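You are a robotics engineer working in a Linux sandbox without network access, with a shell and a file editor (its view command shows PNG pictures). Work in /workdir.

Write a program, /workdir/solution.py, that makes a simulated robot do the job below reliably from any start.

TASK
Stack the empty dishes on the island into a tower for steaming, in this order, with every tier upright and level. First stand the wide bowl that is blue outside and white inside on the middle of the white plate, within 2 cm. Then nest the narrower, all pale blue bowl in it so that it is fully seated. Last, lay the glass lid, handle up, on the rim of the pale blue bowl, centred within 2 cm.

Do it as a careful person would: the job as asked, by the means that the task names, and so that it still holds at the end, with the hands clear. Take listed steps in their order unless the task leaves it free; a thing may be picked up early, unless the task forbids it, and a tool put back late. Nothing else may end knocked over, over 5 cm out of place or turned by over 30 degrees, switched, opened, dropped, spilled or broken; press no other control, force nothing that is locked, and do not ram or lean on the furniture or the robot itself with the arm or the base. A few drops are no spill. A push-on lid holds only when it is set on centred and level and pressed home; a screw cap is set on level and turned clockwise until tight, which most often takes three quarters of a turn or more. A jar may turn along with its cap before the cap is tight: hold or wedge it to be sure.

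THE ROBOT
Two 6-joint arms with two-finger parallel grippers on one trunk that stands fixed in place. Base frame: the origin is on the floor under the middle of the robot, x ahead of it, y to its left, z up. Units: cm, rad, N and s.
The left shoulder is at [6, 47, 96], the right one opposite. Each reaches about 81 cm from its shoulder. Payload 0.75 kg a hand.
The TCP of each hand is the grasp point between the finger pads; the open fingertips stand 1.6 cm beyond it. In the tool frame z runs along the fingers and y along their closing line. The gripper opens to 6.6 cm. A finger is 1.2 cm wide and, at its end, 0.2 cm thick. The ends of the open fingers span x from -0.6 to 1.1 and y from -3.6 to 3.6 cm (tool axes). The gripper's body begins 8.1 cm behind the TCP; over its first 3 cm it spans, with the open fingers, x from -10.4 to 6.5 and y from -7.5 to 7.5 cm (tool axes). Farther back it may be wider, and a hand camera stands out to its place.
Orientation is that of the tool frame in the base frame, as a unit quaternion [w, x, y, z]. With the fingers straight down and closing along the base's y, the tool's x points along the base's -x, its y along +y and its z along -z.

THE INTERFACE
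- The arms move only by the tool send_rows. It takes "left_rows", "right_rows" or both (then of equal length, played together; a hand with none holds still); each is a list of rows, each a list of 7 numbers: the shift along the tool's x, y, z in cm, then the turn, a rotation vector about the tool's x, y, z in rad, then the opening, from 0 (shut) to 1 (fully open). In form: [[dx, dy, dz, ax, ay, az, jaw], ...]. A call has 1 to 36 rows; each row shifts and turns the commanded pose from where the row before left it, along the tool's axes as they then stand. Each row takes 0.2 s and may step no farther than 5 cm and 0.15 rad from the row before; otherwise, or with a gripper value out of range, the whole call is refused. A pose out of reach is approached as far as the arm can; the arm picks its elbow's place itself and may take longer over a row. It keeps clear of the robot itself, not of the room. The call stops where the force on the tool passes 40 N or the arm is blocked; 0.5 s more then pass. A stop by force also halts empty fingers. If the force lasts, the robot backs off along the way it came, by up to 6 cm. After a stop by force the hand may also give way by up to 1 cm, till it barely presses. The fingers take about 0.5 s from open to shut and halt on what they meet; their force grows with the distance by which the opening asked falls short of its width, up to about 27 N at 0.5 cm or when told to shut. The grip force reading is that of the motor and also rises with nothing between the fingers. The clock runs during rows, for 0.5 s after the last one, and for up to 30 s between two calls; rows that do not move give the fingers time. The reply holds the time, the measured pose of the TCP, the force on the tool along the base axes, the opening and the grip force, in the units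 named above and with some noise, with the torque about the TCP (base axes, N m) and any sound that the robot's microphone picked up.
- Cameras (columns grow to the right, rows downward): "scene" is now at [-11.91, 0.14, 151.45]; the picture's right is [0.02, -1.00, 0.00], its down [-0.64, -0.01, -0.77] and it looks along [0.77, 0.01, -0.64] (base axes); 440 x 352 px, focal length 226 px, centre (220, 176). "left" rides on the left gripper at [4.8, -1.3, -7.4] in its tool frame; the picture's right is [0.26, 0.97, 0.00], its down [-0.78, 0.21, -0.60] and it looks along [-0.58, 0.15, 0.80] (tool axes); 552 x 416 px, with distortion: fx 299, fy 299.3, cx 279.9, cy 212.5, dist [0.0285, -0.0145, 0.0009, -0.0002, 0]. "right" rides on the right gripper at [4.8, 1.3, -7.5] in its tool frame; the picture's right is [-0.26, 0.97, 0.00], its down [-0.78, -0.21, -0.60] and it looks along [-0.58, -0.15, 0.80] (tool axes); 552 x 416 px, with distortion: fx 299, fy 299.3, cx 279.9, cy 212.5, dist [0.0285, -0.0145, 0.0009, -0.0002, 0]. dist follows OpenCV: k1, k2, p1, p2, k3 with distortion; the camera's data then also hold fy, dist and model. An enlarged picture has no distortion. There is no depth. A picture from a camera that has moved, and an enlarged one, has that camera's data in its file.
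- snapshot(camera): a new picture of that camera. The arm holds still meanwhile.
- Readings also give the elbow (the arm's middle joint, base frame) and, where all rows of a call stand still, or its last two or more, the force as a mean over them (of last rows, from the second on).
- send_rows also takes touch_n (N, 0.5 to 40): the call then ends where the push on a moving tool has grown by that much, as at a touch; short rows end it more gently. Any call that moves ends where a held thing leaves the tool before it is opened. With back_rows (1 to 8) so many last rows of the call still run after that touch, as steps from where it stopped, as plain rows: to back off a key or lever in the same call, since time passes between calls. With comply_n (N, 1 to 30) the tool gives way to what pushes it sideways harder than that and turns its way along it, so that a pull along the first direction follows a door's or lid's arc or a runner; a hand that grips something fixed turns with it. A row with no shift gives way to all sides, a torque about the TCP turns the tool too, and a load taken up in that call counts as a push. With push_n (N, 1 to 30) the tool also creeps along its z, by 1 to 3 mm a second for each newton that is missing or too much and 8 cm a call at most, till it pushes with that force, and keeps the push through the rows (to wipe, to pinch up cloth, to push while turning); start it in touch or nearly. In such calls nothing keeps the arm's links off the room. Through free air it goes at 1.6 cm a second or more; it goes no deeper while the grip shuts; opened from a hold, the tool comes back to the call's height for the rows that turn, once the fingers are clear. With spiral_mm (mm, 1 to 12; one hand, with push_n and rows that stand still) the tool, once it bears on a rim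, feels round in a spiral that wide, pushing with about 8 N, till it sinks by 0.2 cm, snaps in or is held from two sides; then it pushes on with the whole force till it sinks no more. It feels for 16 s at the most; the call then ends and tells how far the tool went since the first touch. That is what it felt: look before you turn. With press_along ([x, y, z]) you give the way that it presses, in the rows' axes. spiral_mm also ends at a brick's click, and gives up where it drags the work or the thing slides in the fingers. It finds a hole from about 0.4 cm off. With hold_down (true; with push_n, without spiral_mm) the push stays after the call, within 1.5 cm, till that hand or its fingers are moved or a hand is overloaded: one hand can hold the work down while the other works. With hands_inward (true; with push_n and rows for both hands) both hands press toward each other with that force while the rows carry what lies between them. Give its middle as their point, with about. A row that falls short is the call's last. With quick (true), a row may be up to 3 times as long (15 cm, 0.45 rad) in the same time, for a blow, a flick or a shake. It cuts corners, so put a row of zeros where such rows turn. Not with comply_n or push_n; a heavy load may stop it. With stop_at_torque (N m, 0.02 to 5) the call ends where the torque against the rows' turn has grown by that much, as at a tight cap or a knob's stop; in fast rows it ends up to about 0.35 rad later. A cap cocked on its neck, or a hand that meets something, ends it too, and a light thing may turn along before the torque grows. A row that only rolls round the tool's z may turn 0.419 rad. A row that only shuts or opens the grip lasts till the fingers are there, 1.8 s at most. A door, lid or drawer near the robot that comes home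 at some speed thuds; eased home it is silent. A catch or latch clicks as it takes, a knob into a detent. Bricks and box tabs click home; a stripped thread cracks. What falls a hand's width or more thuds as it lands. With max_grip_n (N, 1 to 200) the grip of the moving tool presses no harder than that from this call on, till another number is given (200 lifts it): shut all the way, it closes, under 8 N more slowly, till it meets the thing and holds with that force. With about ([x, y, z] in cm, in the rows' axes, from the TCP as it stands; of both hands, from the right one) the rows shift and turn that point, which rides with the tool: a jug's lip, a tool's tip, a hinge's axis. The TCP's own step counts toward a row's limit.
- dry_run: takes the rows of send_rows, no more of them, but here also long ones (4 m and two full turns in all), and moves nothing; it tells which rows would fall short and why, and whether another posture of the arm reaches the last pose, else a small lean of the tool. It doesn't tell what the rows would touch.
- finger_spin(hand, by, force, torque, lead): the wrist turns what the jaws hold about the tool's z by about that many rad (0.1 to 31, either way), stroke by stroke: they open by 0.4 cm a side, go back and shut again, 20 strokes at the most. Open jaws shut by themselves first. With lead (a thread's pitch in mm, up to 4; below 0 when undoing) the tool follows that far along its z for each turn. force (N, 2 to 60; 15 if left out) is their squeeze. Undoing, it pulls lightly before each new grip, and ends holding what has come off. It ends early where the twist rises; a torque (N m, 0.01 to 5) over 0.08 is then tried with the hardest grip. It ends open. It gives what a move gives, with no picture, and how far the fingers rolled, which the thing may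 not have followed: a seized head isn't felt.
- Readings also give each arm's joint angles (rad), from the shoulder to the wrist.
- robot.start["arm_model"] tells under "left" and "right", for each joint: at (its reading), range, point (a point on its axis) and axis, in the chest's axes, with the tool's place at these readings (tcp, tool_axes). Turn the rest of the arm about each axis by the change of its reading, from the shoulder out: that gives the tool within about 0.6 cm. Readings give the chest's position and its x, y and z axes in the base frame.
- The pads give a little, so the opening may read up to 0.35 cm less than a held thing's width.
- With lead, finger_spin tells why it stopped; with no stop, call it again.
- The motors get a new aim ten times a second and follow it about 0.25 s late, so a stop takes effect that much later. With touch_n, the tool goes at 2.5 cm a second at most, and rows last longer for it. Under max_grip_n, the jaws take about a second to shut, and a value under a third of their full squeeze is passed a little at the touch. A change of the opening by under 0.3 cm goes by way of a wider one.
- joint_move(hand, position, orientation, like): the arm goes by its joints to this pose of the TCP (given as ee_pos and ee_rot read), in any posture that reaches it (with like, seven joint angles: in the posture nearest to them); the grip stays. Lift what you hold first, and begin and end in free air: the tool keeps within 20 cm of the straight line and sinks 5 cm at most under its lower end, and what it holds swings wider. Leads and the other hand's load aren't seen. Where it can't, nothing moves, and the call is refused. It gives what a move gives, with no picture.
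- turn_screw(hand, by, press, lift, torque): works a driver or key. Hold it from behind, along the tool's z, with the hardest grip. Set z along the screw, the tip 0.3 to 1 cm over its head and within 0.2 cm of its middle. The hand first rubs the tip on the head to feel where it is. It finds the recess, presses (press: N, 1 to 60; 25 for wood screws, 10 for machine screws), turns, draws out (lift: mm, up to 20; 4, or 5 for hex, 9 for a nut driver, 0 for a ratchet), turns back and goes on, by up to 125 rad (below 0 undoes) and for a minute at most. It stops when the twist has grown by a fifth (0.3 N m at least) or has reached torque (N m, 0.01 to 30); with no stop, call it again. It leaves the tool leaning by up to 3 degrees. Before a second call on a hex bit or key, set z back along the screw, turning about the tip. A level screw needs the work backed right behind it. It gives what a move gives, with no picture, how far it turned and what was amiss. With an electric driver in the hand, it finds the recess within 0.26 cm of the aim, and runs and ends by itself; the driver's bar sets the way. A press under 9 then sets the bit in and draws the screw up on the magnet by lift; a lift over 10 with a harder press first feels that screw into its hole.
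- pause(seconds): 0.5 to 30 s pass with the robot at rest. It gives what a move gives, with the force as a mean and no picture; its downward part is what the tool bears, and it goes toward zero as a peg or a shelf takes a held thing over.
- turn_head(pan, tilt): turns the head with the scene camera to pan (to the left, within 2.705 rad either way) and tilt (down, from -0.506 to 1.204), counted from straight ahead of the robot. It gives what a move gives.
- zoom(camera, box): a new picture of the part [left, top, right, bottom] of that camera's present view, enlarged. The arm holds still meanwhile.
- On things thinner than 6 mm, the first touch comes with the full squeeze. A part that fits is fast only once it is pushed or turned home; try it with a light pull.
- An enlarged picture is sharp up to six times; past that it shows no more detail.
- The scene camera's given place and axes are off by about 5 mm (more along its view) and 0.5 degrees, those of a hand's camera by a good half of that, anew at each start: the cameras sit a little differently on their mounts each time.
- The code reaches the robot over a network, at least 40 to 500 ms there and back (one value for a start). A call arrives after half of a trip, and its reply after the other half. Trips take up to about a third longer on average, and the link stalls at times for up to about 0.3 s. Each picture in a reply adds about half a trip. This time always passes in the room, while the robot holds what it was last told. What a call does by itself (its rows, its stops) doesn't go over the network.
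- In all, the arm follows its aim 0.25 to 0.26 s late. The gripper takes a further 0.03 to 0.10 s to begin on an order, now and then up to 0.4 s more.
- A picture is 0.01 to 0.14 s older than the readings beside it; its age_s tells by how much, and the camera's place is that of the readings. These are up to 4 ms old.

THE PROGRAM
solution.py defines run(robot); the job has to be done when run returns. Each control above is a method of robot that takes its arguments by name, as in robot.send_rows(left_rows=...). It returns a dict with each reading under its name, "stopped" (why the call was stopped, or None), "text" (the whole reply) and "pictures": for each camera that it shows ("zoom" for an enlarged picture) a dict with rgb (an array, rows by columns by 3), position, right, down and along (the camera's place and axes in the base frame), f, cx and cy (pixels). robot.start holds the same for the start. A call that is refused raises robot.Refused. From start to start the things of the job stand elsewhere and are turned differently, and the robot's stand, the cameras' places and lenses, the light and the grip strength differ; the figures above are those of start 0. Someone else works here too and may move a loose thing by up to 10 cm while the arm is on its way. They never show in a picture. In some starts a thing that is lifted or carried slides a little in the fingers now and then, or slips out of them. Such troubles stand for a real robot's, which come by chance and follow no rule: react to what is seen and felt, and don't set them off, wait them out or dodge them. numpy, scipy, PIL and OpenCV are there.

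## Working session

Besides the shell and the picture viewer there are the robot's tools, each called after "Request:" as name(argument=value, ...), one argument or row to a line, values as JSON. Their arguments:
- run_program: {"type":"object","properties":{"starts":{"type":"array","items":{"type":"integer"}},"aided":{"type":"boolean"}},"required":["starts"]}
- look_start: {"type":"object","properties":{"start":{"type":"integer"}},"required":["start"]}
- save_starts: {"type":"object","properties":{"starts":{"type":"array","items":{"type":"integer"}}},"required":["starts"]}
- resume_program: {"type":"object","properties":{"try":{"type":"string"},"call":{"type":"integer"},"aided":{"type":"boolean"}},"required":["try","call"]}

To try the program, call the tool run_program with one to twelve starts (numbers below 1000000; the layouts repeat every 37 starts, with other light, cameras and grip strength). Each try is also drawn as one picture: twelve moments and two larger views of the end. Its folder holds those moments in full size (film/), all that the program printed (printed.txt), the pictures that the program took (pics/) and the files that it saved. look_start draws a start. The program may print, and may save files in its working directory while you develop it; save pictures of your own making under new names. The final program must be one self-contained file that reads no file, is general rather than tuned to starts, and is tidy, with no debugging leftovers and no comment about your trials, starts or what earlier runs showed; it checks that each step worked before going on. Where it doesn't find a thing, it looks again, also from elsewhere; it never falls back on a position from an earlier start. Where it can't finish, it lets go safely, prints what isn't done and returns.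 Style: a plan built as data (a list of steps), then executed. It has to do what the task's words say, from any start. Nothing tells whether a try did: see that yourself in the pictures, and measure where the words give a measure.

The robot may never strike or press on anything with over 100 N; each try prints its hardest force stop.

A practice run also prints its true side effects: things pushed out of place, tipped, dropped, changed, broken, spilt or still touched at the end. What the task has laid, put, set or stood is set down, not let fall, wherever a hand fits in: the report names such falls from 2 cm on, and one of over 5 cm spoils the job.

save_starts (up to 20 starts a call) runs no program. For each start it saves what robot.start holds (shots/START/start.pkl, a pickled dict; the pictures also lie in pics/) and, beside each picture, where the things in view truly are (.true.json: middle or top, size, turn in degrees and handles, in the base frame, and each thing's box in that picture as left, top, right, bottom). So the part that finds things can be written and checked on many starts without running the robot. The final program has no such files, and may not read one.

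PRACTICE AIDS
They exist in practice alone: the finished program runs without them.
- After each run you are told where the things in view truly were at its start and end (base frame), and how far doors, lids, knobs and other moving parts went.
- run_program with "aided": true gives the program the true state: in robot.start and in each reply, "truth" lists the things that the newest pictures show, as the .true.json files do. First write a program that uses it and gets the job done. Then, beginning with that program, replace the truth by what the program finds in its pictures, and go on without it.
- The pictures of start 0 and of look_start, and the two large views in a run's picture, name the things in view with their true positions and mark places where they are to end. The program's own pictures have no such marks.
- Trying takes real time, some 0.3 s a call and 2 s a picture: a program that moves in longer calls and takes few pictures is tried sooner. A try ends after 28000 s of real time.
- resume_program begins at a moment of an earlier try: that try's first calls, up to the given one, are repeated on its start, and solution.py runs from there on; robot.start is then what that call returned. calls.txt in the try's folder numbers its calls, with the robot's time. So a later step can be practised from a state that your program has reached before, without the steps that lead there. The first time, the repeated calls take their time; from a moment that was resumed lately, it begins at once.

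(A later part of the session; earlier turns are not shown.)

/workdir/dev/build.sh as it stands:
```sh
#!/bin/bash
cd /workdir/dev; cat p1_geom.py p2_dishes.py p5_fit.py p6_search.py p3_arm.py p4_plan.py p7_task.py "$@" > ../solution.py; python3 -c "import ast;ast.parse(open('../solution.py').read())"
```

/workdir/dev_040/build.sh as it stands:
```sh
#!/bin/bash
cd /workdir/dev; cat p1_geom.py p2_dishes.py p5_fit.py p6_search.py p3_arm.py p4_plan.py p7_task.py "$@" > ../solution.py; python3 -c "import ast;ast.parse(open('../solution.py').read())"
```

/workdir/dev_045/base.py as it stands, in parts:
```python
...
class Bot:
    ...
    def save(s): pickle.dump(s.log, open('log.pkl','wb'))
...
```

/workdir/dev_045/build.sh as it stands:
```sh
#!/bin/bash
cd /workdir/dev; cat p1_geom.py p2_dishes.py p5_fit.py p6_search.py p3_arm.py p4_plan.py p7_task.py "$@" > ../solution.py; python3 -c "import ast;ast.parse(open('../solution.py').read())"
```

Request:
run_program(
  starts=[1003,1004,1007,1012,1019],
  aided=true,
)

```text
start 1003: the program ran to its end; ended at 208 s after 166 calls; force stops 0; side effects: none; picture: runs/054_start1003/film.png
truly, at the start (base frame, cm): cereal bowl middle [32.0, -19.0, 94.8], turned -172.0 degrees; side plate middle [43.5, 5.0, 92.4], turned -90.0 degrees; pale blue serving bowl middle [36.5, 25.0, 95.6], turned -90.0 degrees; spare bowl top [32.0, -19.0, 92.2], turned -172.0 degrees; saucepan lid middle [52.5, -15.0, 94.3], turned -90.0 degrees; vent key middle [33.1, -45.2, 92.0], slid to -0.0 (shut 0.0, open 0.2)
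truly, at the end (base frame, cm): cereal bowl middle [43.8, 5.3, 95.4], turned -171.0 degrees; side plate middle [43.5, 5.0, 92.4], turned -90.0 degrees; pale blue serving bowl middle [44.0, 5.3, 97.0], turned -101.0 degrees; spare bowl top [43.8, 5.3, 92.8], turned -171.0 degrees; saucepan lid middle [43.7, 5.2, 104.1], turned -90.0 degrees; near burner grate middle [46.8, -72.1, 94.1], turned -90.0 degrees; skillet middle [43.3, -72.4, 100.5], turned 100.0 degrees
truly, parts that move: vent key slides from 0 (shut) to 2 (open) mm: -0 at the start, -0 to -0 on the way, -0 at the end; island spoon drawer slides from 0 (shut) to 360 (open) mm: 0 at the start, 0 to 0 on the way, 0 at the end; downdraft vent slides from 0 (shut) to 200 (open) mm: -0 at the start, -0 to -0 on the way, -0 at the end; island utensil drawer slides from 0 (shut) to 360 (open) mm: 0 at the start, 0 to 0 on the way, 0 at the end

start 1004: the program ran to its end; ended at 219 s after 202 calls; force stops 0; side effects: none; picture: runs/054_start1004/film.png
truly, at the start (base frame, cm): cereal bowl middle [34.1, -19.2, 94.8], turned -90.0 degrees; side plate middle [43.9, 10.0, 92.4], turned -90.0 degrees; pale blue serving bowl middle [36.9, 30.0, 95.6], turned -90.0 degrees; spare bowl top [34.1, -19.2, 92.2], turned -90.0 degrees; saucepan lid middle [58.9, -17.0, 94.3], turned 88.0 degrees; vent key middle [33.1, -40.2, 92.0], slid to -0.0 (shut 0.0, open 0.2)
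truly, at the end (base frame, cm): cereal bowl middle [44.4, 10.4, 95.4], turned -88.0 degrees; side plate middle [43.9, 10.0, 92.4], turned -90.0 degrees; pale blue serving bowl middle [44.5, 10.3, 97.0], turned -123.0 degrees; spare bowl top [44.4, 10.4, 92.8], turned -88.0 degrees; saucepan lid middle [43.9, 10.3, 104.1], turned 76.0 degrees; skillet middle [43.3, -67.4, 100.5], turned 100.0 degrees; near burner grate middle [46.8, -67.1, 94.1], turned -90.0 degrees
truly, parts that move: vent key slides from 0 (shut) to 2 (open) mm: -0 at the start, -0 to -0 on the way, -0 at the end; island spoon drawer slides from 0 (shut) to 360 (open) mm: 0 at the start, 0 to 0 on the way, 0 at the end; downdraft vent slides from 0 (shut) to 200 (open) mm: -0 at the start, -0 to -0 on the way, -0 at the end; island utensil drawer slides from 0 (shut) to 360 (open) mm: 0 at the start, 0 to 0 on the way, 0 at the end

start 1007: the program ran to its end; ended at 283 s after 183 calls; force stops 0; side effects: none; picture: runs/054_start1007/film.png
truly, at the start (base frame, cm): cereal bowl middle [35.4, -13.0, 94.8], turned 141.0 degrees; side plate middle [59.9, 15.2, 92.4], turned 49.0 degrees; pale blue serving bowl middle [43.0, 37.9, 95.6], turned -90.0 degrees; spare bowl top [35.4, -13.0, 92.2], turned 141.0 degrees; saucepan lid middle [60.0, -11.2, 94.3], turned -2.0 degrees; skillet middle [43.3, -52.4, 100.5], turned 100.0 degrees; near burner grate middle [46.8, -52.1, 94.1], turned -90.0 degrees; vent key middle [33.1, -25.2, 92.0], slid to -0.0 (shut 0.0, open 0.2)
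truly, at the end (base frame, cm): cereal bowl middle [60.5, 14.9, 95.4], turned 147.0 degrees; side plate middle [59.9, 15.2, 92.4], turned 49.0 degrees; pale blue serving bowl middle [60.6, 14.8, 97.0], turned -89.0 degrees; spare bowl top [60.5, 14.9, 92.8], turned 147.0 degrees; saucepan lid middle [60.2, 14.6, 104.1], turned 49.0 degrees; skillet middle [43.3, -52.4, 100.5], turned 100.0 degrees; near burner grate middle [46.8, -52.1, 94.1], turned -90.0 degrees; island utensil drawer middle [45.4, 52.0, 75.5], slid to 0.0 (shut 0.0, open 36.0)
truly, parts that move: vent key slides from 0 (shut) to 2 (open) mm: -0 at the start, -0 to -0 on the way, -0 at the end; island utensil drawer slides from 0 (shut) to 360 (open) mm: 0 at the start, 0 to 0 on the way, 0 at the end; island spoon drawer slides from 0 (shut) to 360 (open) mm: 0 at the start, 0 to 0 on the way, 0 at the end; downdraft vent slides from 0 (shut) to 200 (open) mm: -0 at the start, -0 to -0 on the way, -0 at the end

start 1012: the program ran to its end; ended at 258 s after 234 calls; force stops 0; side effects: none; picture: runs/054_start1012/film.png
truly, at the start (base frame, cm): cereal bowl middle [44.0, -10.6, 94.8], turned -90.0 degrees; side plate middle [55.0, 7.4, 92.4], turned -90.0 degrees; pale blue serving bowl middle [48.0, 27.4, 95.6], turned -90.0 degrees; spare bowl top [44.0, -10.6, 92.2], turned -90.0 degrees; saucepan lid middle [67.7, -25.4, 94.3], turned -23.0 degrees; vent key middle [38.1, -40.2, 92.0], slid to -0.0 (shut 0.0, open 0.2)
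truly, at the end (base frame, cm): cereal bowl middle [55.6, 6.7, 95.4], turned -114.0 degrees; side plate middle [55.0, 7.4, 92.4], turned -90.0 degrees; pale blue serving bowl middle [55.7, 6.7, 97.0], turned -82.0 degrees; spare bowl top [55.6, 6.7, 92.8], turned -114.0 degrees; saucepan lid middle [55.6, 6.6, 104.1], turned 37.0 degrees; skillet middle [48.3, -67.4, 100.5], turned 100.0 degrees; near burner grate middle [51.8, -67.1, 94.1], turned -90.0 degrees
truly, parts that move: vent key slides from 0 (shut) to 2 (open) mm: -0 at the start, -0 to -0 on the way, -0 at the end; island spoon drawer slides from 0 (shut) to 360 (open) mm: 0 at the start, 0 to 0 on the way, 0 at the end; island utensil drawer slides from 0 (shut) to 360 (open) mm: 0 at the start, 0 to 0 on the way, 0 at the end; downdraft vent slides from 0 (shut) to 200 (open) mm: -0 at the start, -0 to -0 on the way, -0 at the end

start 1019: the program ran to its end; ended at 283 s after 190 calls; force stops 0; side effects: none; picture: runs/054_start1019/film.png
truly, at the start (base frame, cm): cereal bowl middle [31.0, -32.5, 94.8], turned -172.0 degrees; side plate middle [51.3, -7.4, 92.4], turned 3.0 degrees; pale blue serving bowl middle [43.0, 11.6, 95.6], turned -90.0 degrees; spare bowl top [31.0, -32.5, 92.2], turned -172.0 degrees; saucepan lid middle [67.6, -31.4, 94.3], turned -105.0 degrees; vent key middle [33.1, -45.2, 92.0], slid to -0.0 (shut 0.0, open 0.2)
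truly, at the end (base frame, cm): cereal bowl middle [51.4, -6.8, 95.4], turned 110.0 degrees; side plate middle [51.3, -7.4, 92.4], turned 3.0 degrees; pale blue serving bowl middle [51.4, -6.8, 97.0], turned -71.0 degrees; saucepan lid middle [51.4, -6.8, 104.1], turned -84.0 degrees; near burner grate middle [46.8, -72.1, 94.1], turned -90.0 degrees; skillet middle [43.3, -72.4, 100.5], turned 100.0 degrees
truly, parts that move: vent key slides from 0 (shut) to 2 (open) mm: -0 at the start, -0 to -0 on the way, -0 at the end; island spoon drawer slides from 0 (shut) to 360 (open) mm: 0 at the start, 0 to 0 on the way, 0 at the end; downdraft vent slides from 0 (shut) to 200 (open) mm: -0 at the start, -0 to -0 on the way, -0 at the end; island utensil drawer slides from 0 (shut) to 360 (open) mm: 0 at the start, 0 to 0 on the way, 0 at the end; near left burner knob turns from 0 (shut) to 250 (open) degrees: 0 at the start, 0 to 0 on the way, 0 at the end
```

```bash
cd /workdir/dev; ./build.sh; md5sum ../solution.py; python3 q.py '054*'; for s in 1019 1003 1012; do echo == $s; grep -E "sauc |_sauc|glass" ../runs/054_start$s/log.txt | grep -v STOCK | cut -c1-210; done
```

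```text
02835c4245d7b72f1602a7c67373dbab  ../solution.py
== 054_start1003 166 calls off [0.4, 0.2, 0.3] z [92.0, 92.85, 101.2] t0,0,0,0 grips 4 slides 0 
    29 moved:wide
== 054_start1004 202 calls off [0.6, 0.1, 0.6] z [92.0, 92.85, 101.2] t0,0,0,0 grips 5 slides 1 {'lift_pale': 1, 'lift_sauc': 1}
    84 pale blue bowl: it slipped out of the fingers | side[43.9 10. 91.4]t0 cere[44.1 10.5 92. ]t0 pale[39.2 35. 91.55]t3 sauc[ 58.9 -17. 91.4]t0
    152 glass lid: it slipped out of the fingers | side[43.9 10. 91.4]t0 cere[44.4 10.4 92. ]t0 pale[44.5 10.3 92.85]t0 sauc[ 58.6 -17. 91.4]t0
== 054_start1007 183 calls off [0.7, 0.1, 0.4] z [92.0, 92.85, 101.2] t0,0,0,0 grips 4 slides 0 
== 054_start1012 234 calls off [0.9, 0.1, 0.1] z [92.0, 92.85, 101.2] t0,0,0,0 grips 5 slides 1 {'bring_cere': 1}
    52 wide blue and white bowl: it slipped out of the fingers | side[55. 7.4 91.4]t0 cere[50.4 1.7 93. ]t19 pale[48. 27.4 91.45]t0 sauc[ 67.7 -25.4 91.4]t0
== 054_start1019 190 calls off [0.6, 0.0, 0.0] z [92.0, 92.85, 101.2] t0,0,0,0 grips 4 slides 2 
    38 wide blue and white bowl: it has slid in the fingers | C0.94/262 C0.96/265 side[51.3 -7.4 91.4]t0 cere[ 31. -32. 93.1]t2 pale[43. 11.6 91.45]t0 sauc[ 67.6 -31.4 91.4]t0
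== 1019
155 227s   align    sauc right cost 1.0 lean -40 bend 0.99>0.91/L45>42 bias [ 1.  -0.3  0.1 -3.8 -1.2  1.1] | L0.71/220 L0.81/330
166 245s   take     sauc w 3.93 moved [0.  0.1 0. ] t0 | L0.76/282 L0.71/206
166 245s   draw_in  sauc w 3.93 true-seat [ 16.2 -24.5  -9.8] t0 est [ 16.51 -24.68  -9.8 ] t0 drawn 0.1 | 
169 249s   try_hold sauc w 3.93 true-seat [ 16.1 -24.2  -6.1] t0 est [ 16.74 -24.42  -6.34] t1 slid -0.1 | L0.74/204 L0.75/203
170 253s   lift     sauc w 3.93 true-seat [ 12.3 -25.4   3.1] t1 est [ 13.06 -25.65   2.98] t0 slid -0.1 sag 2 | 
172 258s   bring    sauc w 3.92 true-seat [-1.1  0.   3. ] t1 est [-0.81  0.05  2.72] t2 | L0.79/223 C0.99/111
178 266s   press    sauc w 3.92 true-seat [0. 0. 0.] t0 est [-0.03  0.02  1.38] t0 | L0.78/227
179 266s   set_down sauc w 3.92 true-seat [0. 0. 0.] t0 est [ 0.24  0.05 -0.  ] t1 | L0.75/221
186 280s   let_go   sauc w 6.61 true-seat [0. 0. 0.] t0 est [ 0.24  0.05 -0.  ] t1 | 
== 1003
132 161s   align    sauc right cost 1.3 lean -50 bend 1.35>0.84/L40>45 bias [-0.6  0.1  0.2  1.  -0.8  2. ] | L0.84/343 L0.71/311
143 176s   take     sauc w 3.67 moved [0.1 0.  0. ] t0 | L0.76/311 L0.75/267
143 176s   draw_in  sauc w 3.67 true-seat [  8.6 -20.2  -9.8] t0 est [  8.38 -20.23  -9.8 ] t0 drawn 0.1 | 
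146 179s   try_hold sauc w 3.67 true-seat [  8.7 -20.1  -6.3] t0 est [  8.83 -20.2   -6.51] t1 slid 0.3 | L0.76/242
147 183s   lift     sauc w 3.67 true-seat [  8.6 -20.3   3. ] t0 est [  8.65 -20.39   2.84] t0 slid 0.3 sag 1 | 
149 186s   bring    sauc w 3.67 true-seat [-0.8 -0.7  3.3] t1 est [-0.45 -0.65  3.01] t1 | L0.85/236 C0.95/113
154 193s   press    sauc w 3.67 true-seat [-0.3 -0.1  0. ] t1 est [-0.48 -0.45  1.59] t0 | L0.83/236
155 193s   set_down sauc w 3.67 true-seat [-0.3 -0.1  0. ] t1 est [-0.03  0.19 -0.  ] t1 | L0.76/228
162 206s   let_go   sauc w 6.58 true-seat [-0.3 -0.1  0. ] t0 est [-0.03  0.19 -0.  ] t1 | 
== 1012
160 172s   align    sauc right cost 1.0 lean -40 bend 0.86>1.61/L47>33 bias [ 0.3 -0.5 -0.2 -0.7  1.1 -1.4] | L0.67/246 L0.76/324
173 187s   take     sauc w 3.91 moved [-0.5  0.4  0. ] t0 | L0.67/284 L0.65/215
173 187s   draw_in  sauc w 3.91 true-seat [ 29.2 -15.   -0. ] t0 est [ 29.85 -14.7   -0.  ] t0 drawn 0.6 | 
175 188s   try_hold sauc w 3.91 true-seat [ 28.6 -15.1   2.6] t1 est [ 29.01 -14.5    2.39] t0 slid 0.1 | L0.72/237 L0.71/238
176 189s   lift     sauc w 3.91 true-seat [ 28.5 -15.    3.1] t1 est [ 28.97 -14.35   2.93] t1 slid 0.1 sag 1 | 
177 194s   SLID bring_sauc [-0.4  0.6  0.3] h 2.9 t 1 w 3.91 since 6.2s
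178 194s   bring    sauc w 3.91 true-seat [-0.4 -0.5  2.9] t1 est [-0.29  0.03  2.75] t1 | L0.71/311 L0.70/311
184 201s   press    sauc w 3.90 true-seat [ 0.1 -0.3 -0. ] t0 est [-0.07  0.02  1.6 ] t0 | L0.71/307 L0.71/307
185 201s   set_down sauc w 3.90 true-seat [ 0.1 -0.3 -0. ] t0 est [ 0.12  0.27 -0.  ] t1 | L0.72/307
193 213s   let_go   sauc w 6.59 true-seat [ 0.1 -0.3 -0. ] t0 est [ 0.12  0.27 -0.  ] t1 | 
201 220s   align    sauc left cost 1.2 lean -45 bend 1.00>0.83/L46>44 bias [ 0.2  0.1 -0.1  0.5 -0.   2.9] | L0.76/365 L0.74/313
211 232s   take     sauc w 3.91 moved [0.  0.1 0. ] t0 | L0.75/251 L0.75/254
211 232s   draw_in  sauc w 3.91 true-seat [-17.6 -16.9  -9.8] t0 est [-17.4  -17.14  -9.8 ] t0 drawn 0.1 | 
214 234s   try_hold sauc w 3.91 true-seat [-17.6 -16.9  -6.3] t0 est [-17.23 -17.06  -6.52] t1 slid 0.1 | L0.86/249
215 237s   lift     sauc w 3.81 true-seat [-19.4 -13.8   3.2] t1 est [-19.04 -14.07   2.86] t0 slid 0.1 sag 1 | 
217 241s   bring    sauc w 3.81 true-seat [-1.3  1.2  3.6] t2 est [-1.09  1.23  3.31] t2 | L0.75/235 L0.75/235 C0.92/119
222 246s   press    sauc w 3.81 true-seat [-0.1 -0.1  0. ] t0 est [-0.58  0.32  1.4 ] t0 | L0.79/232
223 246s   set_down sauc w 3.81 true-seat [-0.1 -0.1  0. ] t0 est [ 0.16 -0.05 -0.  ] t1 | L0.84/222
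230 257s   let_go   sauc w 6.61 true-seat [-0.1 -0.1  0. ] t0 est [ 0.16 -0.05 -0.  ] t1 | 
```

```bash
cd /workdir; md5sum solution.py runs/053_start1034/solution.py dev_051/solution_clean.py; ls -d runs/05[4-9]* ; grep -E "STOP|SLID|slipped|STOCK" runs/054_start1004/log.txt runs/054_start1012/log.txt | cut -c1-230
```

```text
02835c4245d7b72f1602a7c67373dbab  solution.py
02835c4245d7b72f1602a7c67373dbab  runs/053_start1034/solution.py
02835c4245d7b72f1602a7c67373dbab  dev_051/solution_clean.py
runs/054_start1003
runs/054_start1004
runs/054_start1007
runs/054_start1012
runs/054_start1019
runs/054_start1004/log.txt:10 8s STOCK side[-0.5  0.6  0. ] t0/0 cere[-0.2  1.2  0. ] t0/0 pale[-0.8  0.1 -0. ] t0/0 sauc[-0.9  1.2  0. ] t0/0 | S0.77/150 C0.83/274 P0.76/306 P0.49/319 P0.22/249 P0.42/181 P0.76/185 P0.78/185 P0.78
runs/054_start1004/log.txt:18 8s STOCK side[0.6 0.9 0. ] t0/0 cere[0.8 0.7 0. ] t0/0 pale[ 0.4  0.9 -0. ] t0/0 sauc[0.7 1.  0. ] t0/0 | S1.00/148 C0.98/273 P0.94/304 L0.80/333 S1.00/150 C0.95/278 P0.92/306 L0.83/334
runs/054_start1004/log.txt:67 66s STOCK side[0.6 0.9 0. ] t0/0 cere[0.6 0.9 0. ] t0/0 pale[ 0.4  0.9 -0. ] t0/0 sauc[0.7 1.  0. ] t0/0 | S0.94/104 C0.97/261 P0.90/309 L0.83/334
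runs/054_start1004/log.txt:84 85s   STOP lift_pale stopped in row 7 (left hand): the held thing left the tool; the commanded pose is now the measured one
runs/054_start1004/log.txt:84 85s >> pale blue bowl: it slipped out of the fingers |  side[43.9 10.  91.4]t0 cere[44.1 10.5 92. ]t0 pale[39.2  35.   91.55]t3 sauc[ 58.9 -17.   91.4]t0
runs/054_start1004/log.txt:95 94s STOCK side[0.6 0.9 0. ] t0/0 cere[0.6 0.9 0. ] t0/0 pale[ 0.3  1.  -0. ] t0/0 sauc[0.6 1.  0. ] t0/0 | S0.95/104 C0.98/261 P0.25/300 P0.10/259 P0.13/230 P0.19/166 P0.50/173 P0.87/175 P0.85/175 P0.
runs/054_start1004/log.txt:113 119s   SLID bring_pale [0.4 0.1 0.6] h 9.1 t 2 w 0.36 since 6.1s
runs/054_start1004/log.txt:134 138s STOCK side[0.7 0.9 0. ] t0/0 cere[0.5 0.9 0. ] t0/0 pale[0.5 0.9 0. ] t0/0 sauc[0.6 1.  0. ] t0/0 | S0.94/104 C0.88/167 P0.92/277 L0.83/334
runs/054_start1004/log.txt:152 162s   STOP lift_sauc stopped in row 10 (right hand): the held thing left the tool; the commanded pose is now the measured one
runs/054_start1004/log.txt:152 162s >> glass lid: it slipped out of the fingers |  side[43.9 10.  91.4]t0 cere[44.4 10.4 92. ]t0 pale[44.5  10.3  92.85]t0 sauc[ 58.6 -17.   91.4]t0
runs/054_start1004/log.txt:163 173s STOCK side[0.6 0.9 0. ] t0/0 cere[0.5 0.9 0. ] t0/0 pale[0.5 0.9 0. ] t0/0 sauc[0.7 1.  0. ] t0/0 | S0.94/105 C0.92/165 P0.92/277 L0.83/330
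runs/054_start1004/log.txt:202 219s STOCK side[0.7 0.9 0. ] t0/0 cere[0.5 0.9 0. ] t0/0 pale[0.5 0.9 0. ] t0/0 sauc[0.5 0.9 0. ] t0/0 | S0.93/100 C0.91/102 P0.83/206 L0.81/339
runs/054_start1012/log.txt:10 8s STOCK side[0.2 0.7 0. ] t0/0 cere[0.2 0.6 0. ] t0/0 pale[-0.2  0.8 -0. ] t0/0 sauc[0.5 0.6 0. ] t0/0 | S1.00/138 C0.98/266 P0.92/296 L0.72/292
runs/054_start1012/log.txt:18 8s STOCK side[-0.1  0.7  0. ] t0/0 cere[-0.   0.6  0. ] t0/0 pale[-0.4  0.6 -0. ] t0/0 sauc[0.2 0.7 0. ] t0/0 | S1.00/139 C0.98/267 P0.90/296 L0.70/288 S1.00/139 C0.98/267 P0.92/296 L0.69/291
runs/054_start1012/log.txt:52 53s   STOP bring_cere stopped in row 14 (left hand): the held thing left the tool; the commanded pose is now the measured one
runs/054_start1012/log.txt:52 53s >> wide blue and white bowl: it slipped out of the fingers |  side[55.   7.4 91.4]t0 cere[50.4  1.7 93. ]t19 pale[48.   27.4  91.45]t0 sauc[ 67.7 -25.4  91.4]t0
runs/054_start1012/log.txt:67 64s STOCK side[-0.1  0.7  0. ] t0/0 pale[-0.5  0.6 -0. ] t0/0 sauc[0.2 0.7 0. ] t0/0 cere[-0.6 -0.2  0. ] t19/19 | S0.76/128 C0.18/266 P0.88/297 L0.70/290 C0.31/262 C1.00/213
runs/054_start1012/log.txt:112 115s STOCK side[-0.1  0.7  0. ] t0/0 pale[-0.5  0.6 -0. ] t0/0 sauc[0.2 0.7 0. ] t0/0 cere[-0.1  0.8  0. ] t0/0 | S0.96/97 C0.98/240 P0.89/297 L0.73/291
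runs/054_start1012/log.txt:154 164s STOCK side[-0.1  0.7  0. ] t0/0 pale[-0.3  0.7  0. ] t0/0 sauc[0.2 0.7 0. ] t0/0 cere[-0.1  0.9  0. ] t0/0 | S0.94/97 C0.88/146 P0.95/249 L0.70/290
runs/054_start1012/log.txt:177 194s   SLID bring_sauc [-0.4  0.6  0.3] h 2.9 t 1 w 3.91 since 6.2s
runs/054_start1012/log.txt:197 213s STOCK side[-0.1  0.7  0. ] t0/0 pale[-0.3  0.7  0. ] t0/0 sauc[-0.1  0.6  0. ] t0/0 cere[-0.1  0.8  0. ] t0/0 | S0.94/95 C0.91/146 P0.95/249 L0.79/380
runs/054_start1012/log.txt:234 257s STOCK side[-0.1  0.7  0. ] t0/0 pale[-0.3  0.8  0. ] t0/0 sauc[-0.4  0.8  0. ] t0/0 cere[-0.1  0.8  0. ] t0/0 | S0.88/96 C0.92/102 P0.74/198 L0.82/316
```

Request:
run_program(
  starts=[999,1002,1005,1008,1011,1014,1017,1020,1023,1026,1029,1035],
)

```text
start 999: the program ran to its end; ended at 299 s after 257 calls; force stops 0; side effects: none; picture: runs/055_start999/film.png
truly, at the start (base frame, cm): cereal bowl middle [49.1, -24.3, 94.8], turned -117.0 degrees; side plate middle [65.5, 5.0, 92.4], turned -83.0 degrees; pale blue serving bowl middle [58.0, 23.3, 95.6], turned -90.0 degrees; spare bowl top [49.1, -24.3, 92.2], turned -117.0 degrees; saucepan lid middle [73.1, -17.1, 94.3], turned -179.0 degrees
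truly, at the end (base frame, cm): cereal bowl middle [65.8, 5.1, 95.4], turned -82.0 degrees; side plate middle [65.5, 5.0, 92.4], turned -83.0 degrees; pale blue serving bowl middle [65.8, 5.2, 97.0], turned -59.0 degrees; spare bowl top [65.8, 5.1, 92.8], turned -82.0 degrees; saucepan lid middle [65.9, 5.1, 104.1], turned -150.0 degrees; vent key middle [48.1, -40.2, 92.0], slid to -0.0 (shut 0.0, open 0.2); skillet middle [58.3, -67.4, 100.5], turned 100.0 degrees; near burner grate middle [61.8, -67.1, 94.1], turned -90.0 degrees
truly, parts that move: vent key slides from 0 (shut) to 2 (open) mm: -0 at the start, -0 to -0 on the way, -0 at the end; island spoon drawer slides from 0 (shut) to 360 (open) mm: 0 at the start, 0 to 0 on the way, 0 at the end; downdraft vent slides from 0 (shut) to 200 (open) mm: -0 at the start, -0 to -0 on the way, -0 at the end; island utensil drawer slides from 0 (shut) to 360 (open) mm: 0 at the start, 0 to 0 on the way, 0 at the end
Done: park the arms
Done: find the dishes
Done: find the hob
Done: stand the wide bowl on the plate
Done: nest the pale bowl in the wide bowl
glass lid: it has been moved
Done: lay the lid on the pale bowl

start 1002: the program ran to its end; ended at 354 s after 227 calls; force stops 0; side effects: none; picture: runs/055_start1002/film.png
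truly, at the start (base frame, cm): cereal bowl middle [36.6, -15.8, 94.8], turned -179.0 degrees; side plate middle [46.2, 15.0, 92.4], turned -90.0 degrees; pale blue serving bowl middle [39.2, 35.0, 95.6], turned -90.0 degrees; spare bowl top [36.6, -15.8, 92.2], turned -179.0 degrees; saucepan lid middle [64.0, -8.8, 94.3], turned 76.0 degrees; vent key middle [33.1, -35.2, 92.0], slid to -0.0 (shut 0.0, open 0.2); skillet middle [43.3, -62.4, 100.5], turned 100.0 degrees; near burner grate middle [46.8, -62.1, 94.1], turned -90.0 degrees
truly, at the end (base frame, cm): cereal bowl middle [46.6, 14.6, 95.4], turned 146.0 degrees; side plate middle [46.2, 15.0, 92.4], turned -90.0 degrees; pale blue serving bowl middle [46.7, 14.5, 97.0], turned -97.0 degrees; spare bowl top [46.6, 14.6, 92.8], turned 146.0 degrees; saucepan lid middle [46.7, 14.2, 104.1], turned -176.0 degrees; skillet middle [43.3, -62.4, 100.5], turned 100.0 degrees; near burner grate middle [46.8, -62.1, 94.1], turned -90.0 degrees; vent key middle [33.1, -35.2, 92.0], slid to -0.0 (shut 0.0, open 0.2)
truly, parts that move: vent key slides from 0 (shut) to 2 (open) mm: -0 at the start, -0 to -0 on the way, -0 at the end; island spoon drawer slides from 0 (shut) to 360 (open) mm: 0 at the start, 0 to 0 on the way, 0 at the end; downdraft vent slides from 0 (shut) to 200 (open) mm: -0 at the start, -0 to -0 on the way, -0 at the end; island utensil drawer slides from 0 (shut) to 360 (open) mm: 0 at the start, 0 to 0 on the way, 0 at the end
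Done: park the arms
Done: find the dishes
Done: find the hob
Done: stand the wide bowl on the plate
Done: nest the pale bowl in the wide bowl
glass lid: it has slid in the fingers
Done: lay the lid on the pale bowl

start 1005: the program ran to its end; ended at 191 s after 144 calls; force stops 0; side effects: none; picture: runs/055_start1005/film.png
truly, at the start (base frame, cm): cereal bowl middle [35.4, -34.5, 94.8], turned -3.0 degrees; side plate middle [54.8, -6.7, 92.4], turned 89.0 degrees; pale blue serving bowl middle [43.0, 11.2, 95.6], turned -90.0 degrees; spare bowl top [35.4, -34.5, 92.2], turned -3.0 degrees; saucepan lid middle [63.9, -32.2, 94.3], turned 19.0 degrees; vent key middle [33.1, -45.2, 92.0], slid to -0.0 (shut 0.0, open 0.2)
truly, at the end (base frame, cm): cereal bowl middle [54.5, -6.1, 95.4], turned 31.0 degrees; side plate middle [54.8, -6.7, 92.4], turned 89.0 degrees; pale blue serving bowl middle [54.6, -5.9, 97.0], turned -86.0 degrees; saucepan lid middle [54.4, -6.0, 104.1], turned 39.0 degrees; near burner grate middle [46.8, -72.1, 94.1], turned -90.0 degrees; skillet middle [43.3, -72.4, 100.5], turned 100.0 degrees
truly, parts that move: vent key slides from 0 (shut) to 2 (open) mm: -0 at the start, -0 to -0 on the way, -0 at the end; island spoon drawer slides from 0 (shut) to 360 (open) mm: 0 at the start, 0 to 0 on the way, 0 at the end; downdraft vent slides from 0 (shut) to 200 (open) mm: -0 at the start, -0 to -0 on the way, -0 at the end; island utensil drawer slides from 0 (shut) to 360 (open) mm: 0 at the start, 0 to 0 on the way, 0 at the end; near left burner knob turns from 0 (shut) to 250 (open) degrees: 0 at the start, 0 to 0 on the way, 0 at the end
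Done: park the arms
Done: find the dishes
Done: find the hob
Done: stand the wide bowl on the plate
Done: nest the pale bowl in the wide bowl
Done: lay the lid on the pale bowl

start 1008: the program ran to its end; ended at 248 s after 169 calls; force stops 0; side effects: none; picture: runs/055_start1008/film.png
truly, at the start (base frame, cm): cereal bowl middle [35.0, -16.5, 94.8], turned -98.0 degrees; side plate middle [51.0, 5.1, 92.4], turned -97.0 degrees; pale blue serving bowl middle [43.0, 25.1, 95.6], turned -90.0 degrees; spare bowl top [35.0, -16.5, 92.2], turned -98.0 degrees; saucepan lid middle [55.3, -17.3, 94.3], turned -180.0 degrees; vent key middle [33.1, -35.2, 92.0], slid to -0.0 (shut 0.0, open 0.2)
truly, at the end (base frame, cm): cereal bowl middle [50.9, 4.9, 95.4], turned -83.0 degrees; side plate middle [51.0, 5.1, 92.4], turned -97.0 degrees; pale blue serving bowl middle [51.1, 4.9, 97.0], turned -73.0 degrees; spare bowl top [50.9, 4.9, 92.8], turned -83.0 degrees; saucepan lid middle [51.0, 5.1, 104.1], turned 180.0 degrees; skillet middle [43.3, -62.4, 100.5], turned 100.0 degrees; near burner grate middle [46.8, -62.1, 94.1], turned -90.0 degrees
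truly, parts that move: vent key slides from 0 (shut) to 2 (open) mm: -0 at the start, -0 to -0 on the way, -0 at the end; island spoon drawer slides from 0 (shut) to 360 (open) mm: 0 at the start, 0 to 0 on the way, 0 at the end; downdraft vent slides from 0 (shut) to 200 (open) mm: -0 at the start, -0 to -0 on the way, -0 at the end; island utensil drawer slides from 0 (shut) to 360 (open) mm: 0 at the start, 0 to 0 on the way, 0 at the end
Done: park the arms
Done: find the dishes
Done: find the hob
wide blue and white bowl: it has been moved
Done: stand the wide bowl on the plate
Done: nest the pale bowl in the wide bowl
Done: lay the lid on the pale bowl

start 1011: the program ran to its end; ended at 325 s after 241 calls; force stops 0; side effects: none; picture: runs/055_start1011/film.png
truly, at the start (base frame, cm): cereal bowl middle [41.4, -27.9, 94.8], turned 162.0 degrees; side plate middle [50.0, -4.0, 92.4], turned -90.0 degrees; pale blue serving bowl middle [43.0, 16.0, 95.6], turned -90.0 degrees; spare bowl top [41.4, -27.9, 92.2], turned 162.0 degrees; saucepan lid middle [63.2, -32.3, 94.3], turned -7.0 degrees; vent key middle [33.1, -45.2, 92.0], slid to -0.0 (shut 0.0, open 0.2); island spoon drawer middle [45.4, -14.0, 75.5], slid to 0.0 (shut 0.0, open 36.0)
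truly, at the end (base frame, cm): cereal bowl middle [50.8, -3.6, 95.4], turned 180.0 degrees; side plate middle [50.0, -4.0, 92.4], turned -90.0 degrees; pale blue serving bowl middle [50.9, -3.6, 97.0], turned -68.0 degrees; saucepan lid middle [50.8, -3.7, 104.1], turned -7.0 degrees; near burner grate middle [46.8, -72.1, 94.1], turned -90.0 degrees; skillet middle [43.3, -72.4, 100.5], turned 100.0 degrees
truly, parts that move: vent key slides from 0 (shut) to 2 (open) mm: -0 at the start, -0 to -0 on the way, -0 at the end; island spoon drawer slides from 0 (shut) to 360 (open) mm: 0 at the start, 0 to 0 on the way, 0 at the end; downdraft vent slides from 0 (shut) to 200 (open) mm: -0 at the start, -0 to -0 on the way, -0 at the end; island utensil drawer slides from 0 (shut) to 360 (open) mm: 0 at the start, 0 to 0 on the way, 0 at the end; near left burner knob turns from 0 (shut) to 250 (open) degrees: 0 at the start, 0 to 0 on the way, 0 at the end
Done: park the arms
Done: find the dishes
Done: find the hob
Done: stand the wide bowl on the plate
pale blue bowl: it slipped out of the fingers
pale blue bowl: it has been moved
Done: nest the pale bowl in the wide bowl
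Done: lay the lid on the pale bowl

start 1014: the program ran to its end; ended at 263 s after 248 calls; force stops 0; side effects: none; picture: runs/055_start1014/film.png
truly, at the start (base frame, cm): cereal bowl middle [38.5, -20.8, 94.8], turned -79.0 degrees; side plate middle [55.6, 11.8, 92.4], turned 177.0 degrees; pale blue serving bowl middle [48.3, 30.0, 95.6], turned -90.0 degrees; spare bowl top [38.5, -20.8, 92.2], turned -79.0 degrees; saucepan lid middle [65.5, -19.9, 94.3], turned -170.0 degrees; vent key middle [33.1, -40.2, 92.0], slid to -0.0 (shut 0.0, open 0.2)
truly, at the end (base frame, cm): cereal bowl middle [56.4, 11.6, 95.4], turned -20.0 degrees; side plate middle [55.6, 11.8, 92.4], turned 177.0 degrees; pale blue serving bowl middle [56.5, 11.5, 97.0], turned -86.0 degrees; spare bowl top [56.4, 11.6, 92.8], turned -20.0 degrees; saucepan lid middle [56.1, 11.3, 104.1], turned -119.0 degrees; skillet middle [43.3, -67.4, 100.5], turned 100.0 degrees; near burner grate middle [46.8, -67.1, 94.1], turned -90.0 degrees
truly, parts that move: vent key slides from 0 (shut) to 2 (open) mm: -0 at the start, -0 to -0 on the way, -0 at the end; island spoon drawer slides from 0 (shut) to 360 (open) mm: 0 at the start, 0 to 0 on the way, 0 at the end; downdraft vent slides from 0 (shut) to 200 (open) mm: -0 at the start, -0 to -0 on the way, -0 at the end; island utensil drawer slides from 0 (shut) to 360 (open) mm: 0 at the start, 0 to 0 on the way, 0 at the end
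Done: park the arms
Done: find the dishes
Done: find the hob
Done: stand the wide bowl on the plate
pale blue bowl: it has been moved
Done: nest the pale bowl in the wide bowl
Done: lay the lid on the pale bowl

start 1017: the program ran to its end; ended at 206 s after 141 calls; force stops 0; side effects: none; picture: runs/055_start1017/film.png
truly, at the start (base frame, cm): cereal bowl middle [35.6, -17.8, 94.8], turned -22.0 degrees; side plate middle [50.0, 5.8, 92.4], turned -90.0 degrees; pale blue serving bowl middle [43.0, 25.8, 95.6], turned -90.0 degrees; spare bowl top [35.6, -17.8, 92.2], turned -22.0 degrees; saucepan lid middle [65.3, -15.9, 94.3], turned 83.0 degrees; vent key middle [33.1, -35.2, 92.0], slid to -0.0 (shut 0.0, open 0.2)
truly, at the end (base frame, cm): cereal bowl middle [50.3, 6.2, 95.4], turned -7.0 degrees; side plate middle [50.0, 5.8, 92.4], turned -90.0 degrees; pale blue serving bowl middle [50.3, 6.2, 97.0], turned -83.0 degrees; spare bowl top [50.3, 6.2, 92.8], turned -7.0 degrees; saucepan lid middle [50.1, 6.1, 104.1], turned 84.0 degrees; skillet middle [43.3, -62.4, 100.5], turned 100.0 degrees; near burner grate middle [46.8, -62.1, 94.1], turned -90.0 degrees
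truly, parts that move: vent key slides from 0 (shut) to 2 (open) mm: -0 at the start, -0 to -0 on the way, -0 at the end; island spoon drawer slides from 0 (shut) to 360 (open) mm: 0 at the start, 0 to 0 on the way, 0 at the end; downdraft vent slides from 0 (shut) to 200 (open) mm: -0 at the start, -0 to -0 on the way, -0 at the end; island utensil drawer slides from 0 (shut) to 360 (open) mm: 0 at the start, 0 to 0 on the way, 0 at the end
Done: park the arms
Done: find the dishes
Done: find the hob
Done: stand the wide bowl on the plate
Done: nest the pale bowl in the wide bowl
Done: lay the lid on the pale bowl

start 1020: the program ran to its end; ended at 407 s after 268 calls; force stops 0; side effects: none; picture: runs/055_start1020/film.png
truly, at the start (base frame, cm): cereal bowl middle [48.1, -15.9, 94.8], turned 165.0 degrees; side plate middle [65.8, 8.8, 92.4], turned 86.0 degrees; pale blue serving bowl middle [53.0, 27.2, 95.6], turned -90.0 degrees; spare bowl top [48.1, -15.9, 92.2], turned 165.0 degrees; saucepan lid middle [69.0, -16.7, 94.3], turned 83.0 degrees
truly, at the end (base frame, cm): cereal bowl middle [66.7, 8.2, 95.4], turned 180.0 degrees; side plate middle [65.8, 8.8, 92.4], turned 86.0 degrees; pale blue serving bowl middle [66.8, 8.2, 97.0], turned -65.0 degrees; spare bowl top [66.7, 8.2, 92.8], turned 180.0 degrees; saucepan lid middle [66.5, 8.0, 104.1], turned 174.0 degrees; skillet middle [53.3, -62.4, 100.5], turned 100.0 degrees; near burner grate middle [56.8, -62.1, 94.1], turned -90.0 degrees
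truly, parts that move: vent key slides from 0 (shut) to 2 (open) mm: -0 at the start, -0 to -0 on the way, -0 at the end; island spoon drawer slides from 0 (shut) to 360 (open) mm: 0 at the start, 0 to 0 on the way, 0 at the end; downdraft vent slides from 0 (shut) to 200 (open) mm: -0 at the start, -0 to -0 on the way, -0 at the end; island utensil drawer slides from 0 (shut) to 360 (open) mm: 0 at the start, 0 to 0 on the way, 0 at the end
Done: park the arms
Done: find the dishes
Done: find the hob
Done: stand the wide bowl on the plate
Done: nest the pale bowl in the wide bowl
glass lid: it slipped out of the fingers
Done: lay the lid on the pale bowl

start 1023: the program ran to its end; ended at 217 s after 208 calls; force stops 0; side effects: none; picture: runs/055_start1023/film.png
truly, at the start (base frame, cm): cereal bowl middle [39.0, 0.8, 94.8], turned -90.0 degrees; side plate middle [64.6, 19.4, 92.4], turned 133.0 degrees; pale blue serving bowl middle [43.0, 38.8, 95.6], turned -90.0 degrees; spare bowl top [39.0, 0.8, 92.2], turned -90.0 degrees; saucepan lid middle [61.2, -11.0, 94.3], turned 34.0 degrees; skillet middle [43.3, -52.4, 100.5], turned 100.0 degrees; near burner grate middle [46.8, -52.1, 94.1], turned -90.0 degrees; vent key middle [33.1, -25.2, 92.0], slid to -0.0 (shut 0.0, open 0.2)
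truly, at the end (base frame, cm): cereal bowl middle [64.8, 19.4, 95.4], turned -49.0 degrees; side plate middle [64.6, 19.4, 92.4], turned 133.0 degrees; pale blue serving bowl middle [64.9, 19.4, 97.0], turned -83.0 degrees; spare bowl top [64.8, 19.4, 92.8], turned -49.0 degrees; saucepan lid middle [64.8, 19.7, 104.1], turned 87.0 degrees; skillet middle [43.3, -52.4, 100.5], turned 100.0 degrees; near burner grate middle [46.8, -52.1, 94.1], turned -90.0 degrees; vent key middle [33.1, -25.2, 92.0], slid to -0.0 (shut 0.0, open 0.2)
truly, parts that move: vent key slides from 0 (shut) to 2 (open) mm: -0 at the start, -0 to -0 on the way, -0 at the end; island utensil drawer slides from 0 (shut) to 360 (open) mm: 0 at the start, 0 to 0 on the way, 0 at the end; island spoon drawer slides from 0 (shut) to 360 (open) mm: 0 at the start, 0 to 0 on the way, 0 at the end; downdraft vent slides from 0 (shut) to 200 (open) mm: -0 at the start, -0 to -0 on the way, -0 at the end
Done: park the arms
Done: find the dishes
Done: find the hob
Done: stand the wide bowl on the plate
Done: nest the pale bowl in the wide bowl
Done: lay the lid on the pale bowl

start 1026: the program ran to its end; ended at 182 s after 179 calls; force stops 0; side effects: none; picture: runs/055_start1026/film.png
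truly, at the start (base frame, cm): cereal bowl middle [41.2, -34.3, 94.8], turned 92.0 degrees; side plate middle [54.9, -11.2, 92.4], turned 171.0 degrees; pale blue serving bowl middle [43.0, 8.5, 95.6], turned -90.0 degrees; spare bowl top [41.2, -34.3, 92.2], turned 92.0 degrees; saucepan lid middle [64.1, -37.4, 94.3], turned 70.0 degrees; vent key middle [33.1, -55.2, 92.0], slid to -0.0 (shut 0.0, open 0.2); island spoon drawer middle [45.4, -24.0, 75.5], slid to 0.0 (shut 0.0, open 36.0)
truly, at the end (base frame, cm): cereal bowl middle [55.3, -11.3, 95.4], turned 99.0 degrees; side plate middle [54.9, -11.2, 92.4], turned 171.0 degrees; pale blue serving bowl middle [55.3, -11.3, 97.0], turned -92.0 degrees; saucepan lid middle [55.1, -11.1, 104.1], turned 59.0 degrees; near burner grate middle [46.8, -82.1, 94.1], turned -90.0 degrees; skillet middle [43.3, -82.4, 100.5], turned 100.0 degrees
truly, parts that move: vent key slides from 0 (shut) to 2 (open) mm: -0 at the start, -0 to -0 on the way, -0 at the end; island spoon drawer slides from 0 (shut) to 360 (open) mm: 0 at the start, 0 to 0 on the way, 0 at the end; downdraft vent slides from 0 (shut) to 200 (open) mm: -0 at the start, -0 to -0 on the way, -0 at the end; island utensil drawer slides from 0 (shut) to 360 (open) mm: 0 at the start, 0 to 0 on the way, 0 at the end
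Done: park the arms
Done: find the dishes
Done: find the hob
Done: stand the wide bowl on the plate
Done: nest the pale bowl in the wide bowl
glass lid: it slipped out of the fingers
Done: lay the lid on the pale bowl

start 1029: the program ran to its end; ended at 284 s after 206 calls; force stops 0; side effects: none; picture: runs/055_start1029/film.png
truly, at the start (base frame, cm): cereal bowl middle [35.9, -8.8, 94.8], turned -98.0 degrees; side plate middle [57.7, 13.5, 92.4], turned 178.0 degrees; pale blue serving bowl middle [48.0, 31.4, 95.6], turned -90.0 degrees; spare bowl top [35.9, -8.8, 92.2], turned -98.0 degrees; saucepan lid middle [64.6, -9.9, 94.3], turned -90.0 degrees; skillet middle [48.3, -57.4, 100.5], turned 100.0 degrees; vent key middle [38.1, -30.2, 92.0], slid to -0.0 (shut 0.0, open 0.2); near burner grate middle [51.8, -57.1, 94.1], turned -90.0 degrees
truly, at the end (base frame, cm): cereal bowl middle [58.6, 13.3, 95.4], turned -80.0 degrees; side plate middle [57.7, 13.5, 92.4], turned 178.0 degrees; pale blue serving bowl middle [58.7, 13.3, 97.0], turned -84.0 degrees; spare bowl top [58.6, 13.3, 92.8], turned -80.0 degrees; saucepan lid middle [58.6, 13.2, 104.1], turned -30.0 degrees; skillet middle [48.3, -57.4, 100.5], turned 100.0 degrees; near burner grate middle [51.8, -57.1, 94.1], turned -90.0 degrees
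truly, parts that move: vent key slides from 0 (shut) to 2 (open) mm: -0 at the start, -0 to -0 on the way, -0 at the end; island spoon drawer slides from 0 (shut) to 360 (open) mm: 0 at the start, 0 to 0 on the way, 0 at the end; island utensil drawer slides from 0 (shut) to 360 (open) mm: 0 at the start, 0 to 0 on the way, 0 at the end; downdraft vent slides from 0 (shut) to 200 (open) mm: -0 at the start, -0 to -0 on the way, -0 at the end
Done: park the arms
Done: find the dishes
Done: find the hob
Done: stand the wide bowl on the plate
pale blue bowl: it has been moved
Done: nest the pale bowl in the wide bowl
Done: lay the lid on the pale bowl

start 1035: the program ran to its end; ended at 272 s after 242 calls; force stops 0; side effects: none; picture: runs/055_start1035/film.png
truly, at the start (base frame, cm): cereal bowl middle [47.3, -10.3, 94.8], turned -3.0 degrees; side plate middle [61.9, 10.0, 92.4], turned -90.0 degrees; pale blue serving bowl middle [54.9, 30.0, 95.6], turned -90.0 degrees; spare bowl top [47.3, -10.3, 92.2], turned -3.0 degrees; saucepan lid middle [72.3, -21.0, 94.3], turned -109.0 degrees; vent key middle [48.1, -40.2, 92.0], slid to -0.0 (shut 0.0, open 0.2); skillet middle [58.3, -67.4, 100.5], turned 100.0 degrees; near burner grate middle [61.8, -67.1, 94.1], turned -90.0 degrees
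truly, at the end (base frame, cm): cereal bowl middle [62.2, 10.1, 95.4], turned 29.0 degrees; side plate middle [61.9, 10.0, 92.4], turned -90.0 degrees; pale blue serving bowl middle [62.2, 10.0, 97.0], turned -91.0 degrees; spare bowl top [62.2, 10.1, 92.8], turned 29.0 degrees; saucepan lid middle [62.3, 10.1, 104.1], turned -19.0 degrees; vent key middle [48.1, -40.2, 92.0], slid to -0.0 (shut 0.0, open 0.2); skillet middle [58.3, -67.4, 100.5], turned 100.0 degrees; near burner grate middle [61.8, -67.1, 94.1], turned -90.0 degrees
truly, parts that move: vent key slides from 0 (shut) to 2 (open) mm: -0 at the start, -0 to -0 on the way, -0 at the end; island spoon drawer slides from 0 (shut) to 360 (open) mm: 0 at the start, 0 to 0 on the way, 0 at the end; downdraft vent slides from 0 (shut) to 200 (open) mm: -0 at the start, -0 to -0 on the way, -0 at the end; island utensil drawer slides from 0 (shut) to 360 (open) mm: 0 at the start, 0 to 0 on the way, 0 at the end
Done: park the arms
Done: find the dishes
Done: find the hob
wide blue and white bowl: it has been moved
Done: stand the wide bowl on the plate
Done: nest the pale bowl in the wide bowl
Done: lay the lid on the pale bowl
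```

```bash
cd /workdir; md5sum solution.py runs/055_start1035/solution.py; grep -c "" /dev/null; grep -H -E "slipped|slid|Stopped|stopped" runs/05[235]_*/printed.txt; grep -l "has been moved" runs/05[235]_*/printed.txt | wc -l
python3 - <<'EOF'
import glob
from PIL import Image, ImageDraw
ds=sorted(glob.glob('/workdir/runs/053_*')+glob.glob('/workdir/runs/055_*'))
W=Image.new('RGB',(6*290,4*232))
for i,d in enumerate(ds):
    f=sorted(glob.glob(d+'/pics/*zoom*.png'))[-1]
    im=Image.open(f).convert('RGB').resize((290,232)); ImageDraw.Draw(im).text((5,5),d.split('_')[-1],fill='red')
    W.paste(im,(i%6*290,i//6*232))
W.save('/workdir/pics/ends2.png')
EOF
```

```text
02835c4245d7b72f1602a7c67373dbab  solution.py
02835c4245d7b72f1602a7c67373dbab  runs/055_start1035/solution.py
0
runs/052_start1003/printed.txt:glass lid: it slipped out of the fingers
runs/052_start1012/printed.txt:glass lid: it slipped out of the fingers
runs/053_start1004/printed.txt:glass lid: it slipped out of the fingers
runs/053_start1007/printed.txt:glass lid: it slipped out of the fingers
runs/053_start1019/printed.txt:glass lid: it slipped out of the fingers
runs/053_start1019/printed.txt:glass lid: it slipped out of the fingers
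runs/055_start1002/printed.txt:glass lid: it has slid in the fingers
runs/055_start1011/printed.txt:pale blue bowl: it slipped out of the fingers
runs/055_start1020/printed.txt:glass lid: it slipped out of the fingers
runs/055_start1026/printed.txt:glass lid: it slipped out of the fingers
16
```

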